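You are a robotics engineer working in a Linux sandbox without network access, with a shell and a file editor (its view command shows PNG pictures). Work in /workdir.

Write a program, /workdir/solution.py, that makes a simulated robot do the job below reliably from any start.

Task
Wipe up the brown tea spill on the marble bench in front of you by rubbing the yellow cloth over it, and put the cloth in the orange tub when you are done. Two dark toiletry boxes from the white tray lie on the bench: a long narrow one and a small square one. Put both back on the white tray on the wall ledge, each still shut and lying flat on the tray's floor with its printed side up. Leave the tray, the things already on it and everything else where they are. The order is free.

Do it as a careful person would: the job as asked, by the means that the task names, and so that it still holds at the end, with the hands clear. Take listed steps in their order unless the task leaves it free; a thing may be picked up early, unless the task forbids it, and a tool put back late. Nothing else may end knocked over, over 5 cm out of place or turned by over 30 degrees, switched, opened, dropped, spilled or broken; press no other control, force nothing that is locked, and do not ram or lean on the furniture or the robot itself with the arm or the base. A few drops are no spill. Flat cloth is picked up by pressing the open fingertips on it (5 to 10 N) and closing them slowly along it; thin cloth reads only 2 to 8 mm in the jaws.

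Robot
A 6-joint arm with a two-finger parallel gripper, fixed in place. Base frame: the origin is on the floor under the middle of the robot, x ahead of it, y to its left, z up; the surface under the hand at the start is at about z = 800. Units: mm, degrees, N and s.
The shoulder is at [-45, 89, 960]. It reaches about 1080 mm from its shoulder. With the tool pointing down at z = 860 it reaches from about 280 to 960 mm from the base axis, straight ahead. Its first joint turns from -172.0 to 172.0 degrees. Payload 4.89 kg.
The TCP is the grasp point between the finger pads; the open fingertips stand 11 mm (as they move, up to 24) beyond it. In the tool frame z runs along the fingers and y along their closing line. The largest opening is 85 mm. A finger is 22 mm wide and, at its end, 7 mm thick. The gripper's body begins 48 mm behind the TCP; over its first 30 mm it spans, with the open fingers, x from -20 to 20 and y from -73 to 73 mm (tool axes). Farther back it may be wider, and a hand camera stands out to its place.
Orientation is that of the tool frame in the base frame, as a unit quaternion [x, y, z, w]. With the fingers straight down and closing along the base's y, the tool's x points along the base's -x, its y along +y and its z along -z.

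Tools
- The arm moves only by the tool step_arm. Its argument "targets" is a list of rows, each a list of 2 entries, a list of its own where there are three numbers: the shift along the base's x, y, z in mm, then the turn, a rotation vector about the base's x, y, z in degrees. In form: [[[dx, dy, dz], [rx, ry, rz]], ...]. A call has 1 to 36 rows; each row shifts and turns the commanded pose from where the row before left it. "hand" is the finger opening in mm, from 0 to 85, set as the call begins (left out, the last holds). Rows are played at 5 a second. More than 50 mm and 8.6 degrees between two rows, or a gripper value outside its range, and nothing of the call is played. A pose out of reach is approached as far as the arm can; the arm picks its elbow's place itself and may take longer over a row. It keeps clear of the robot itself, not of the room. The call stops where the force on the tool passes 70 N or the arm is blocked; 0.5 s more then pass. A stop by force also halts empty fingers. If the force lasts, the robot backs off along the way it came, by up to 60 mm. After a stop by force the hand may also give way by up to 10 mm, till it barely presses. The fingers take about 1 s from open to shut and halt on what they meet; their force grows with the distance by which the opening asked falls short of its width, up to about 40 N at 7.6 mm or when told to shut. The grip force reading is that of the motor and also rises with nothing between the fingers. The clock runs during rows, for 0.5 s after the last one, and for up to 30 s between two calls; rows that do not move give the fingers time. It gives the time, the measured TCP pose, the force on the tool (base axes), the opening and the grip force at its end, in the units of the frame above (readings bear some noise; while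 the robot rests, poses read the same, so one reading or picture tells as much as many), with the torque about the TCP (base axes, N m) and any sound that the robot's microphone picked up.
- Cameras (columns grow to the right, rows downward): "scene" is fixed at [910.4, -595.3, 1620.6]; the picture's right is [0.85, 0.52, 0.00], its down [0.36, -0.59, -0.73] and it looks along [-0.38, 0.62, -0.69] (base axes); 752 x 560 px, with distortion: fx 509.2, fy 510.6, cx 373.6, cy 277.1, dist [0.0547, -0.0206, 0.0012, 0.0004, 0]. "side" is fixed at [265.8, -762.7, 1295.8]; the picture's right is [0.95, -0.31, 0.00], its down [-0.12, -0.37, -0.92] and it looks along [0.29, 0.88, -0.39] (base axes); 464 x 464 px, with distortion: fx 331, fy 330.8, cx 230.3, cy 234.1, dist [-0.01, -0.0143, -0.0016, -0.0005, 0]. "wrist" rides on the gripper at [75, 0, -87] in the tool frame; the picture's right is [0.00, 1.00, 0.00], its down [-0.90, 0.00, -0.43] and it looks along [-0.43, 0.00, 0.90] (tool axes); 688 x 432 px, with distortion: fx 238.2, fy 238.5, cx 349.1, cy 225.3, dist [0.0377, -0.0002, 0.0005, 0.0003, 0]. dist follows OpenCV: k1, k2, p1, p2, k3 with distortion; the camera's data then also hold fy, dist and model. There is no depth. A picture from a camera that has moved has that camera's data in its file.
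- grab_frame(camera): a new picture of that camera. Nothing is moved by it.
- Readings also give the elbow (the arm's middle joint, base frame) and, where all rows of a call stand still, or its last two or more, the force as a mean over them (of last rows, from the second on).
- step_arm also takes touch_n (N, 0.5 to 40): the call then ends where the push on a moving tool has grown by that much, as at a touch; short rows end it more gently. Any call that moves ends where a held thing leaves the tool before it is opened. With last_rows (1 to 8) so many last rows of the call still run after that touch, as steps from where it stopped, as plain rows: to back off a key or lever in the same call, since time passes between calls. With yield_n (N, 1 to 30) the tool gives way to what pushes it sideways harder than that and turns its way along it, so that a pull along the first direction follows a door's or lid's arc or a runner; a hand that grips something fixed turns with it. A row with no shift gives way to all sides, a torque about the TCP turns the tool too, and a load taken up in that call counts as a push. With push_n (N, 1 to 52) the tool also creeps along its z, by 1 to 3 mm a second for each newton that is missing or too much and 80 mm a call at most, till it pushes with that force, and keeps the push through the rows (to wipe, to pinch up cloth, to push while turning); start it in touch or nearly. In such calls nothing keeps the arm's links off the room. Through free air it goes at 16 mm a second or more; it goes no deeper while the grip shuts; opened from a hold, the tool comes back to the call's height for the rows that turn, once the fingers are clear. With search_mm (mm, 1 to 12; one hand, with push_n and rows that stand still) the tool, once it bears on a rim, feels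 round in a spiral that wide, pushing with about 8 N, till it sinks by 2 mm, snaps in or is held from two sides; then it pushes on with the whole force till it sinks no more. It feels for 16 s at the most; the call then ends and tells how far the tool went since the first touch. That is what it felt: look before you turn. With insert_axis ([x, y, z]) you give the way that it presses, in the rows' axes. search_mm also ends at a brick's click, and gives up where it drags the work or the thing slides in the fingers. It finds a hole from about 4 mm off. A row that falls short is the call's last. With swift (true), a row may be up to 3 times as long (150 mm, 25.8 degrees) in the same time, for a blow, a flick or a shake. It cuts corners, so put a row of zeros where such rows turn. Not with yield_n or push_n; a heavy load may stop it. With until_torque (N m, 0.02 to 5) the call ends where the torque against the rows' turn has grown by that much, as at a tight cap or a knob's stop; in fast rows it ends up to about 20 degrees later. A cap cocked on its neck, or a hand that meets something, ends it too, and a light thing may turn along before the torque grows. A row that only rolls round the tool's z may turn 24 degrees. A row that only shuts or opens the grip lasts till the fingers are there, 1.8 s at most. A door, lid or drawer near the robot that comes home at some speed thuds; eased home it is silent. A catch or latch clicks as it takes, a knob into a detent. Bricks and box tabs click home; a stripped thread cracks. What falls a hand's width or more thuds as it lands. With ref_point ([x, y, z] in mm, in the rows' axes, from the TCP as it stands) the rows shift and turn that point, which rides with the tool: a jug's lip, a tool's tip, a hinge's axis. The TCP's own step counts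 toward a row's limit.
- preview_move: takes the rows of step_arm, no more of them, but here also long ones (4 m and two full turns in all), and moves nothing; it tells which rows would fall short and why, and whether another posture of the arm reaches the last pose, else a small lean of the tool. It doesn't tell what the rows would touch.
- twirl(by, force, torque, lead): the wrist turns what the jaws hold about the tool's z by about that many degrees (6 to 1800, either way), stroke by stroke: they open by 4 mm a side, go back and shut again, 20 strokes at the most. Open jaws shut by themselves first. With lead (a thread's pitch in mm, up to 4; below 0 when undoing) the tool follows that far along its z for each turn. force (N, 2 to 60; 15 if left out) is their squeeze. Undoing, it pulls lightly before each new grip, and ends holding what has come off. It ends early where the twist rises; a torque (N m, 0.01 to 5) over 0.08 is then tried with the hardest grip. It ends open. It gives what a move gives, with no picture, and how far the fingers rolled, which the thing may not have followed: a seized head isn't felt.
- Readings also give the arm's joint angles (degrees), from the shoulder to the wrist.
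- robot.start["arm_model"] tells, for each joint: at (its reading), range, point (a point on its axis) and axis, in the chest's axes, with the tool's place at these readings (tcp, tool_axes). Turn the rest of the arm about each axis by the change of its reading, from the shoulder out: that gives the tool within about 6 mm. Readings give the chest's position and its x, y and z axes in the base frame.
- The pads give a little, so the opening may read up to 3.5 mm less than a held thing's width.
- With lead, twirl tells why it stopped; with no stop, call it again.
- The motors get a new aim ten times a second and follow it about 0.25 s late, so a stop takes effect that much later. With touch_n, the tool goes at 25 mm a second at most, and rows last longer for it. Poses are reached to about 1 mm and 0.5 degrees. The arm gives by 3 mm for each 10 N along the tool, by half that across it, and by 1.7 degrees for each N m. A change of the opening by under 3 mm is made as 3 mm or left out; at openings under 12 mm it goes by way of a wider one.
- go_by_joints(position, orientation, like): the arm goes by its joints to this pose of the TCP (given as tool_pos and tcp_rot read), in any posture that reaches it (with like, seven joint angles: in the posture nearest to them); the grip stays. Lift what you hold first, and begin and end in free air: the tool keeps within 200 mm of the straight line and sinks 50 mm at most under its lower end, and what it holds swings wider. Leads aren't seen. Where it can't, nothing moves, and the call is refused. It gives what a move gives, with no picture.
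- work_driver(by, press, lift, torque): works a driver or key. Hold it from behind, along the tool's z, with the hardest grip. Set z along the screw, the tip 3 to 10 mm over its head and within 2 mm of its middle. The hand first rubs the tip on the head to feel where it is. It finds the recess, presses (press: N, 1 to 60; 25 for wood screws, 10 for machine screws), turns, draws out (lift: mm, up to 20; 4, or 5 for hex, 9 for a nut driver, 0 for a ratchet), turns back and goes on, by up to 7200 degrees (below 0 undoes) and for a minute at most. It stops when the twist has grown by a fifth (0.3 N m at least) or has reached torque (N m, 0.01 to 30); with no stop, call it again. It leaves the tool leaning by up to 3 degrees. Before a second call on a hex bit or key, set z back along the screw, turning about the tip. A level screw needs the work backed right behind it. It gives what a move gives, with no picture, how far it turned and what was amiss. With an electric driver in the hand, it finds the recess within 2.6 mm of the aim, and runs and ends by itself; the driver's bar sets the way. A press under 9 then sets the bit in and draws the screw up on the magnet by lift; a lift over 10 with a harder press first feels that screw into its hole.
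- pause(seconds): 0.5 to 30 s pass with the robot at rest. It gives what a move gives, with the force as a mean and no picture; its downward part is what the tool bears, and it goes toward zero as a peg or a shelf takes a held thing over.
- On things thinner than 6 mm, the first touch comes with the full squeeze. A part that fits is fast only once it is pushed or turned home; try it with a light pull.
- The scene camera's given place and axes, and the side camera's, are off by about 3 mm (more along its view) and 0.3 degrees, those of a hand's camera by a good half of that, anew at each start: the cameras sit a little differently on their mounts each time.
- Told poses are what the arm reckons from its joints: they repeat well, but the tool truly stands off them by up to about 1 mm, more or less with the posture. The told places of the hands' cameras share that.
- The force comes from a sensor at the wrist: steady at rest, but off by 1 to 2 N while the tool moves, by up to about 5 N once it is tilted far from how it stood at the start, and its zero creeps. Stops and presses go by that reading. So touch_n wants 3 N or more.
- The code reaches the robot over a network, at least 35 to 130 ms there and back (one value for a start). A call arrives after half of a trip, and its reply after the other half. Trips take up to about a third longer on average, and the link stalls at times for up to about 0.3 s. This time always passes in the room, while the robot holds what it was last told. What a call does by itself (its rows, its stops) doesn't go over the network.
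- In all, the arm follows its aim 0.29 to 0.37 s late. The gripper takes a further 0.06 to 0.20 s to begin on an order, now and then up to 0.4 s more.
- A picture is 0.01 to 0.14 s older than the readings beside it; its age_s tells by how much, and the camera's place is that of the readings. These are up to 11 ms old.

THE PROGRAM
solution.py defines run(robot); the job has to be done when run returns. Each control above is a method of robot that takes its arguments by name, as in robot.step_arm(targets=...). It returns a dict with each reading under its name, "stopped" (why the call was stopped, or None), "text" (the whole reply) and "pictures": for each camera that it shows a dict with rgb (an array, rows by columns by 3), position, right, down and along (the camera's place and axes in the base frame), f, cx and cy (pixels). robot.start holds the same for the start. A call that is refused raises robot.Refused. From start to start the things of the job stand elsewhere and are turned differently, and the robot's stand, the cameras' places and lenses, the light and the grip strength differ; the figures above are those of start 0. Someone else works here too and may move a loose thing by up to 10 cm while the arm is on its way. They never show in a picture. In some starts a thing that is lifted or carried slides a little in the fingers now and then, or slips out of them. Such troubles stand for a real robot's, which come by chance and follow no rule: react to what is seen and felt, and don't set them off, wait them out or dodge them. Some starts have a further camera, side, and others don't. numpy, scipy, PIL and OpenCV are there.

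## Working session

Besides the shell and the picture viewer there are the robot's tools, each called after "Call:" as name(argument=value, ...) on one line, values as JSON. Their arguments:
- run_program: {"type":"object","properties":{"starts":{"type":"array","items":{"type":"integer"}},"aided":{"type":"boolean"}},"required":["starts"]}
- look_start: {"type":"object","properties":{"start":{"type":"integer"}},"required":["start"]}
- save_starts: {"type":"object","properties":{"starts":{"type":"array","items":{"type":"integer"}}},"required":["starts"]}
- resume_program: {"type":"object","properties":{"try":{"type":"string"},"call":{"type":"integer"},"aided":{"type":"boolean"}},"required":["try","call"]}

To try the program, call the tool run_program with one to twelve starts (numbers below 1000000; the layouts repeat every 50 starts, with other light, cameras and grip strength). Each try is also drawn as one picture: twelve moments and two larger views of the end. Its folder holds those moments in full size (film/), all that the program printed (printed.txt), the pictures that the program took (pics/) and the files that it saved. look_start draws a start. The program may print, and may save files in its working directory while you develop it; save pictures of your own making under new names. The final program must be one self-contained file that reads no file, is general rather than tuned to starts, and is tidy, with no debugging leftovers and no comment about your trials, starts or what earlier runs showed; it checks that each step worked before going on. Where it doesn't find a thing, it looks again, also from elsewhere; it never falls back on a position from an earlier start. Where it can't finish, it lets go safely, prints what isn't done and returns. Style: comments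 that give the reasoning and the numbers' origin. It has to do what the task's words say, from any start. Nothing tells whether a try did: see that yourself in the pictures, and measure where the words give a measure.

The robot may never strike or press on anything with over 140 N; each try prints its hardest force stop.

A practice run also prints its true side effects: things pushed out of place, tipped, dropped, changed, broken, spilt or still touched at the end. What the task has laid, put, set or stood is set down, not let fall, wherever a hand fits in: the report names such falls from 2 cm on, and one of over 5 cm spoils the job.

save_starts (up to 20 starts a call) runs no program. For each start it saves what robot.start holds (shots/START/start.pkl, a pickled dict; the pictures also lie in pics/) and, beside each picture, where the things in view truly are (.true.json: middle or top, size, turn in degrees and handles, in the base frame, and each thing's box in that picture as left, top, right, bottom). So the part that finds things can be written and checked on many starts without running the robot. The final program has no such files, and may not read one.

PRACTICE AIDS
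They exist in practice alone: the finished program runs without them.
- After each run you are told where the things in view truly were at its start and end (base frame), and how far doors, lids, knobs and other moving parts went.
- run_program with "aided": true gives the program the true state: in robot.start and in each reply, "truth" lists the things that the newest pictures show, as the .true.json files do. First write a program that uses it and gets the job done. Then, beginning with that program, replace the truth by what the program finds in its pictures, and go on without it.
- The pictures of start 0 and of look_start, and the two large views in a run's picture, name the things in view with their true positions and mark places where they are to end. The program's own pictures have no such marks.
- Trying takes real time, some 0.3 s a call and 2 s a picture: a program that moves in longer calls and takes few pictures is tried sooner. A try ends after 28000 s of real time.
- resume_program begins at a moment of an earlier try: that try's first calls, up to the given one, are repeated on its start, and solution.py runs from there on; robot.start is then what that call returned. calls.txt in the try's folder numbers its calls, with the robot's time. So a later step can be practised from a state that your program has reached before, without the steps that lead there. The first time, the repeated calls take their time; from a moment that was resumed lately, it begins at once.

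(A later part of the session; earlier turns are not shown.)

Call:
run_program(starts=[121,124,113,114])

```text
start 121: the program ran to its end; ended at 251 s after 120 calls; force stops 0; side effects: none; picture: runs/019_start121/film.png
truly, at the start (base frame, mm): microfibre cloth middle [325.0, 502.0, 811.0], its own corners [[240.0, 532.0, 803.0], [247.0, 514.0, 806.0], [234.0, 503.0, 804.0], [242.0, 528.0, 821.0]], 30% lying open; cleaning tub middle [644.0, 541.0, 841.0], turned -47.0 degrees; soap box middle [520.0, -60.0, 808.0], turned -90.0 degrees; amenity tray middle [934.0, 116.0, 808.0], turned 165.0 degrees; dental kit box middle [380.0, -100.0, 810.0], turned -90.0 degrees; soap box flap middle [520.0, -33.0, 808.0], turned to 0.0 degrees (shut 0.0, open 88.0); nail brush middle [545.0, 180.0, 817.0], turned -96.0 degrees; dental kit box flap middle [380.0, -4.0, 810.0], turned to 0.0 degrees (shut 0.0, open 88.0); glass cloth middle [595.0, 53.0, 811.0], its own corners [[534.0, 114.0, 803.0], [530.0, 103.0, 808.0], [516.0, 94.0, 811.0], [537.0, 115.0, 818.0]], 28% lying open; lid middle [640.0, -130.0, 849.0], turned -90.0 degrees; sponge middle [630.0, 195.0, 816.0]; soap wrapper middle [584.0, -119.0, 807.0], its own corners [[555.0, -94.0, 800.0], [554.0, -143.0, 800.0], [614.0, -144.0, 800.0], [615.0, -96.0, 800.0]], 70% lying open; tumbler middle [545.0, -180.0, 846.0], turned -90.0 degrees; lid middle [635.0, -170.0, 849.0], turned -90.0 degrees; basin plug middle [540.0, 265.0, 813.0], turned -90.0 degrees; bath gel miniature middle [640.0, -130.0, 827.0], turned -90.0 degrees
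truly, at the end (base frame, mm): microfibre cloth middle [672.0, 503.0, 826.0], its own corners [[627.0, 508.0, 808.0], [604.0, 524.0, 813.0], [589.0, 511.0, 813.0], [601.0, 532.0, 829.0]], 24% lying open; cleaning tub middle [644.0, 541.0, 841.0], turned -47.0 degrees; soap box middle [867.0, 102.0, 811.0], turned 74.0 degrees; amenity tray middle [934.0, 116.0, 808.0], turned 165.0 degrees; dental kit box middle [926.0, 147.0, 813.0], turned -16.0 degrees; soap box flap middle [860.0, 76.0, 811.0], turned to 0.0 degrees (shut 0.0, open 88.0); dental kit box flap middle [834.0, 173.0, 813.0], turned to 0.0 degrees (shut 0.0, open 88.0); shower cap box middle [940.0, 62.0, 811.0], turned 160.0 degrees; shampoo miniature middle [1034.0, 42.0, 813.0], turned 164.0 degrees; fan switch middle [1073.0, 175.0, 1313.0], turned to -9.0 degrees (shut -9.0, open 9.0); lid middle [1027.0, 21.0, 813.0], turned 164.0 degrees; light switch middle [1073.0, 203.0, 1315.0], turned to 9.0 degrees (shut -9.0, open 9.0); sponge middle [630.0, 195.0, 816.0]; glass cloth middle [595.0, 53.0, 811.0], its own corners [[534.0, 114.0, 803.0], [530.0, 103.0, 808.0], [516.0, 94.0, 811.0], [537.0, 115.0, 818.0]], 28% lying open; lid middle [640.0, -130.0, 849.0], turned -90.0 degrees; bath gel miniature middle [640.0, -130.0, 827.0], turned -90.0 degrees
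truly, parts that move: soap box flap turns from 0 (shut) to 88 (open) degrees: 0 at the start, 0 to 0 on the way, 0 at the end; dental kit box flap turns from 0 (shut) to 88 (open) degrees: 0 at the start, 0 to 0 on the way, 0 at the end; spray trigger turns from 0 (shut) to 20 (open) degrees: -0 at the start, -0 to -0 on the way, -0 at the end; basin tap lever turns from 0 (shut) to 25 (open) degrees: -0 at the start, -0 to -0 on the way, -0 at the end; tap collar turns from -45 (shut) to 45 (open) degrees: -0 at the start, -0 to -0 on the way, -0 at the end; fan switch turns from -9 (shut) to 9 (open) degrees: -9 at the start, -9 to -9 on the way, -9 at the end; light switch turns from -9 (shut) to 9 (open) degrees: 9 at the start, 9 to 9 on the way, 9 at the end; shower cap box flap turns from 0 (shut) to 88 (open) degrees: 0 at the start, 0 to 0 on the way, 0 at the end
All done.

start 124: the program ran to its end; ended at 234 s after 120 calls; force stops 0; side effects: none; picture: runs/019_start124/film.png
truly, at the start (base frame, mm): microfibre cloth middle [325.0, 452.0, 811.0], its own corners [[240.0, 482.0, 803.0], [247.0, 464.0, 806.0], [234.0, 453.0, 804.0], [242.0, 478.0, 821.0]], 30% lying open; cleaning tub middle [644.0, 491.0, 841.0], turned -47.0 degrees; soap box middle [520.0, -110.0, 808.0], turned -90.0 degrees; amenity tray middle [937.0, -46.0, 808.0], turned 119.0 degrees; dental kit box middle [380.0, -150.0, 810.0], turned -90.0 degrees; lid middle [640.0, -180.0, 849.0], turned -90.0 degrees; lid middle [635.0, -220.0, 849.0], turned -90.0 degrees; tumbler middle [545.0, -230.0, 846.0], turned -90.0 degrees; measuring jug middle [576.0, -330.0, 873.0], turned 180.0 degrees; bath gel miniature middle [640.0, -180.0, 827.0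], turned -90.0 degrees; soap wrapper middle [584.0, -169.0, 807.0], its own corners [[555.0, -144.0, 800.0], [554.0, -193.0, 800.0], [614.0, -194.0, 800.0], [615.0, -146.0, 800.0]], 70% lying open; lotion miniature middle [635.0, -220.0, 827.0], turned -90.0 degrees; soap box flap middle [520.0, -83.0, 808.0], turned to 0.0 degrees (shut 0.0, open 88.0); soap wrapper middle [652.0, -261.0, 807.0], its own corners [[630.0, -293.0, 800.0], [679.0, -289.0, 800.0], [673.0, -229.0, 800.0], [625.0, -233.0, 800.0]], 69% lying open; glass cloth middle [595.0, 3.0, 811.0], its own corners [[534.0, 64.0, 803.0], [530.0, 53.0, 808.0], [516.0, 44.0, 811.0], [537.0, 65.0, 818.0]], 28% lying open; dental kit box flap middle [380.0, -54.0, 810.0], turned to 0.0 degrees (shut 0.0, open 88.0)
truly, at the end (base frame, mm): microfibre cloth middle [671.0, 463.0, 825.0], its own corners [[637.0, 461.0, 808.0], [603.0, 483.0, 810.0], [589.0, 469.0, 811.0], [598.0, 488.0, 826.0]], 25% lying open; cleaning tub middle [644.0, 491.0, 841.0], turned -47.0 degrees; soap box middle [875.0, 8.0, 811.0], turned -62.0 degrees; amenity tray middle [937.0, -46.0, 808.0], turned 119.0 degrees; dental kit box middle [961.0, -34.0, 813.0], turned -61.0 degrees; shower cap box middle [903.0, -88.0, 811.0], turned 114.0 degrees; shower cap box flap middle [913.0, -113.0, 811.0], turned to 0.0 degrees (shut 0.0, open 88.0); soap box flap middle [862.0, 32.0, 811.0], turned to 0.0 degrees (shut 0.0, open 88.0); dental kit box flap middle [914.0, 50.0, 813.0], turned to 0.0 degrees (shut 0.0, open 88.0); lid middle [934.0, -180.0, 813.0], turned 119.0 degrees; shampoo miniature middle [954.0, -169.0, 814.0], turned 119.0 degrees; lid middle [640.0, -180.0, 849.0], turned -90.0 degrees; bath gel miniature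 middle [640.0, -180.0, 827.0], turned -90.0 degrees; lid middle [635.0, -220.0, 849.0], turned -90.0 degrees; fan switch middle [1073.0, 125.0, 1313.0], turned to -9.0 degrees (shut -9.0, open 9.0); light switch middle [1073.0, 153.0, 1315.0], turned to 9.0 degrees (shut -9.0, open 9.0)
truly, parts that move: soap box flap turns from 0 (shut) to 88 (open) degrees: 0 at the start, 0 to 0 on the way, 0 at the end; dental kit box flap turns from 0 (shut) to 88 (open) degrees: 0 at the start, 0 to 0 on the way, 0 at the end; spray trigger turns from 0 (shut) to 20 (open) degrees: -0 at the start, -0 to -0 on the way, -0 at the end; basin tap lever turns from 0 (shut) to 25 (open) degrees: -0 at the start, -0 to -0 on the way, -0 at the end; tap collar turns from -45 (shut) to 45 (open) degrees: -0 at the start, -0 to -0 on the way, -0 at the end; shower cap box flap turns from 0 (shut) to 88 (open) degrees: 0 at the start, 0 to 0 on the way, 0 at the end; fan switch turns from -9 (shut) to 9 (open) degrees: -9 at the start, -9 to -9 on the way, -9 at the end; light switch turns from -9 (shut) to 9 (open) degrees: 9 at the start, 9 to 9 on the way, 9 at the end
All done.

start 113: the program ran to its end; ended at 243 s after 120 calls; force stops 0; side effects: none; picture: runs/019_start113/film.png
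truly, at the start (base frame, mm): microfibre cloth middle [325.0, 452.0, 811.0], its own corners [[240.0, 482.0, 803.0], [247.0, 464.0, 806.0], [234.0, 453.0, 804.0], [242.0, 478.0, 821.0]], 30% lying open; cleaning tub middle [644.0, 491.0, 841.0], turned -47.0 degrees; soap box middle [520.0, -110.0, 808.0], turned -90.0 degrees; amenity tray middle [920.0, 76.0, 808.0], turned 69.0 degrees; dental kit box middle [380.0, -150.0, 810.0], turned -90.0 degrees; toilet cloth middle [523.0, 309.0, 812.0], its own corners [[476.0, 366.0, 803.0], [471.0, 357.0, 808.0], [455.0, 349.0, 810.0], [474.0, 366.0, 820.0]], 28% lying open; basin plug middle [540.0, 215.0, 813.0], turned -90.0 degrees; nail brush middle [545.0, 130.0, 817.0], turned -96.0 degrees; spray trigger middle [583.0, 637.0, 998.0], turned to -0.0 degrees (shut 0.0, open 20.0); sponge middle [630.0, 145.0, 816.0]; spray cleaner middle [584.0, 605.0, 927.0], turned 90.0 degrees; glass cloth middle [595.0, 3.0, 811.0], its own corners [[534.0, 64.0, 803.0], [530.0, 53.0, 808.0], [516.0, 44.0, 811.0], [537.0, 65.0, 818.0]], 28% lying open
truly, at the end (base frame, mm): microfibre cloth middle [680.0, 431.0, 829.0], its own corners [[635.0, 419.0, 808.0], [639.0, 416.0, 813.0], [601.0, 435.0, 809.0], [611.0, 455.0, 813.0]], 21% lying open; cleaning tub middle [644.0, 491.0, 841.0], turned -47.0 degrees; soap box middle [919.0, 160.0, 811.0], turned -22.0 degrees; amenity tray middle [920.0, 76.0, 808.0], turned 69.0 degrees; dental kit box middle [936.0, 62.0, 813.0], turned 61.0 degrees; shower cap box middle [866.0, 75.0, 811.0], turned 64.0 degrees; shower cap box flap middle [854.0, 51.0, 811.0], turned to 0.0 degrees (shut 0.0, open 88.0); soap box flap middle [894.0, 170.0, 811.0], turned to 0.0 degrees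 (shut 0.0, open 88.0); lid middle [816.0, -7.0, 813.0], turned 68.0 degrees; shampoo miniature middle [836.0, -15.0, 813.0], turned 68.0 degrees; dental kit box flap middle [890.0, -22.0, 813.0], turned to 0.0 degrees (shut 0.0, open 88.0); fan switch middle [1073.0, 125.0, 1313.0], turned to -9.0 degrees (shut -9.0, open 9.0); light switch middle [1073.0, 153.0, 1315.0], turned to 9.0 degrees (shut -9.0, open 9.0); sponge middle [630.0, 145.0, 816.0]; glass cloth middle [595.0, 3.0, 811.0], its own corners [[534.0, 64.0, 803.0], [530.0, 53.0, 808.0], [516.0, 44.0, 811.0], [537.0, 65.0, 818.0]], 28% lying open; nail brush middle [545.0, 130.0, 817.0], turned -96.0 degrees
truly, parts that move: spray trigger turns from 0 (shut) to 20 (open) degrees: -0 at the start, -0 to -0 on the way, -0 at the end; dental kit box flap turns from 0 (shut) to 88 (open) degrees: 0 at the start, 0 to 0 on the way, 0 at the end; soap box flap turns from 0 (shut) to 88 (open) degrees: 0 at the start, 0 to 0 on the way, 0 at the end; basin tap lever turns from 0 (shut) to 25 (open) degrees: -0 at the start, -0 to -0 on the way, -0 at the end; tap collar turns from -45 (shut) to 45 (open) degrees: -0 at the start, -0 to -0 on the way, -0 at the end; shower cap box flap turns from 0 (shut) to 88 (open) degrees: 0 at the start, 0 to 0 on the way, 0 at the end; fan switch turns from -9 (shut) to 9 (open) degrees: -9 at the start, -9 to -9 on the way, -9 at the end; light switch turns from -9 (shut) to 9 (open) degrees: 9 at the start, 9 to 9 on the way, 9 at the end
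All done.

start 114: the program ran to its end; ended at 243 s after 120 calls; force stops 0; side effects: none; picture: runs/019_start114/film.png
truly, at the start (base frame, mm): microfibre cloth middle [325.0, 402.0, 811.0], its own corners [[240.0, 432.0, 803.0], [247.0, 414.0, 806.0], [234.0, 403.0, 804.0], [242.0, 428.0, 821.0]], 30% lying open; cleaning tub middle [644.0, 441.0, 841.0], turned -47.0 degrees; soap box middle [520.0, -160.0, 808.0], turned -90.0 degrees; amenity tray middle [949.0, -40.0, 808.0], turned 59.0 degrees; dental kit box middle [380.0, -200.0, 810.0], turned -90.0 degrees; lid middle [640.0, -230.0, 849.0], turned -90.0 degrees; soap box flap middle [520.0, -133.0, 808.0], turned to 0.0 degrees (shut 0.0, open 88.0); glass cloth middle [595.0, -47.0, 811.0], its own corners [[534.0, 14.0, 803.0], [530.0, 3.0, 808.0], [516.0, -6.0, 811.0], [537.0, 15.0, 818.0]], 28% lying open; lid middle [635.0, -270.0, 849.0], turned -90.0 degrees; bath gel miniature middle [640.0, -230.0, 827.0], turned -90.0 degrees; soap wrapper middle [584.0, -219.0, 807.0], its own corners [[555.0, -194.0, 800.0], [554.0, -243.0, 800.0], [614.0, -244.0, 800.0], [615.0, -196.0, 800.0]], 70% lying open; tumbler middle [545.0, -280.0, 846.0], turned -90.0 degrees; lotion miniature middle [635.0, -270.0, 827.0], turned -90.0 degrees; nail brush middle [545.0, 80.0, 817.0], turned -96.0 degrees; dental kit box flap middle [380.0, -104.0, 810.0], turned to 0.0 degrees (shut 0.0, open 88.0); sponge middle [630.0, 95.0, 816.0]
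truly, at the end (base frame, mm): microfibre cloth middle [690.0, 400.0, 825.0], its own corners [[670.0, 379.0, 809.0], [624.0, 426.0, 808.0], [605.0, 413.0, 808.0], [616.0, 433.0, 818.0]], 24% lying open; cleaning tub middle [644.0, 441.0, 841.0], turned -47.0 degrees; soap box middle [968.0, 40.0, 811.0], turned -128.0 degrees; amenity tray middle [949.0, -40.0, 808.0], turned 59.0 degrees; dental kit box middle [964.0, -61.0, 813.0], turned 52.0 degrees; shower cap box flap middle [879.0, -54.0, 811.0], turned to 0.0 degrees (shut 0.0, open 88.0); shower cap box middle [895.0, -32.0, 811.0], turned 54.0 degrees; lid middle [832.0, -105.0, 813.0], turned 59.0 degrees; shampoo miniature middle [852.0, -117.0, 813.0], turned 59.0 degrees; dental kit box flap middle [904.0, -136.0, 813.0], turned to 0.0 degrees (shut 0.0, open 88.0); fan switch middle [1073.0, 75.0, 1313.0], turned to -9.0 degrees (shut -9.0, open 9.0); light switch middle [1073.0, 103.0, 1315.0], turned to 9.0 degrees (shut -9.0, open 9.0); sponge middle [630.0, 95.0, 816.0]; glass cloth middle [595.0, -47.0, 811.0], its own corners [[534.0, 14.0, 803.0], [530.0, 3.0, 808.0], [516.0, -6.0, 811.0], [537.0, 15.0, 818.0]], 28% lying open; lid middle [640.0, -230.0, 849.0], turned -90.0 degrees; bath gel miniature middle [640.0, -230.0, 827.0], turned -90.0 degrees
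truly, parts that move: soap box flap turns from 0 (shut) to 88 (open) degrees: 0 at the start, 0 to 0 on the way, 0 at the end; dental kit box flap turns from 0 (shut) to 88 (open) degrees: 0 at the start, 0 to 0 on the way, 0 at the end; spray trigger turns from 0 (shut) to 20 (open) degrees: -0 at the start, -0 to -0 on the way, -0 at the end; toilet lid turns from 0 (shut) to 54 (open) degrees: -0 at the start, -0 to -0 on the way, -0 at the end; basin tap lever turns from 0 (shut) to 25 (open) degrees: -0 at the start, -0 to -0 on the way, -0 at the end; tap collar turns from -45 (shut) to 45 (open) degrees: -0 at the start, -0 to -0 on the way, -0 at the end; shower cap box flap turns from 0 (shut) to 88 (open) degrees: 0 at the start, 0 to 0 on the way, 0 at the end; fan switch turns from -9 (shut) to 9 (open) degrees: -9 at the start, -9 to -9 on the way, -9 at the end
All done.
```

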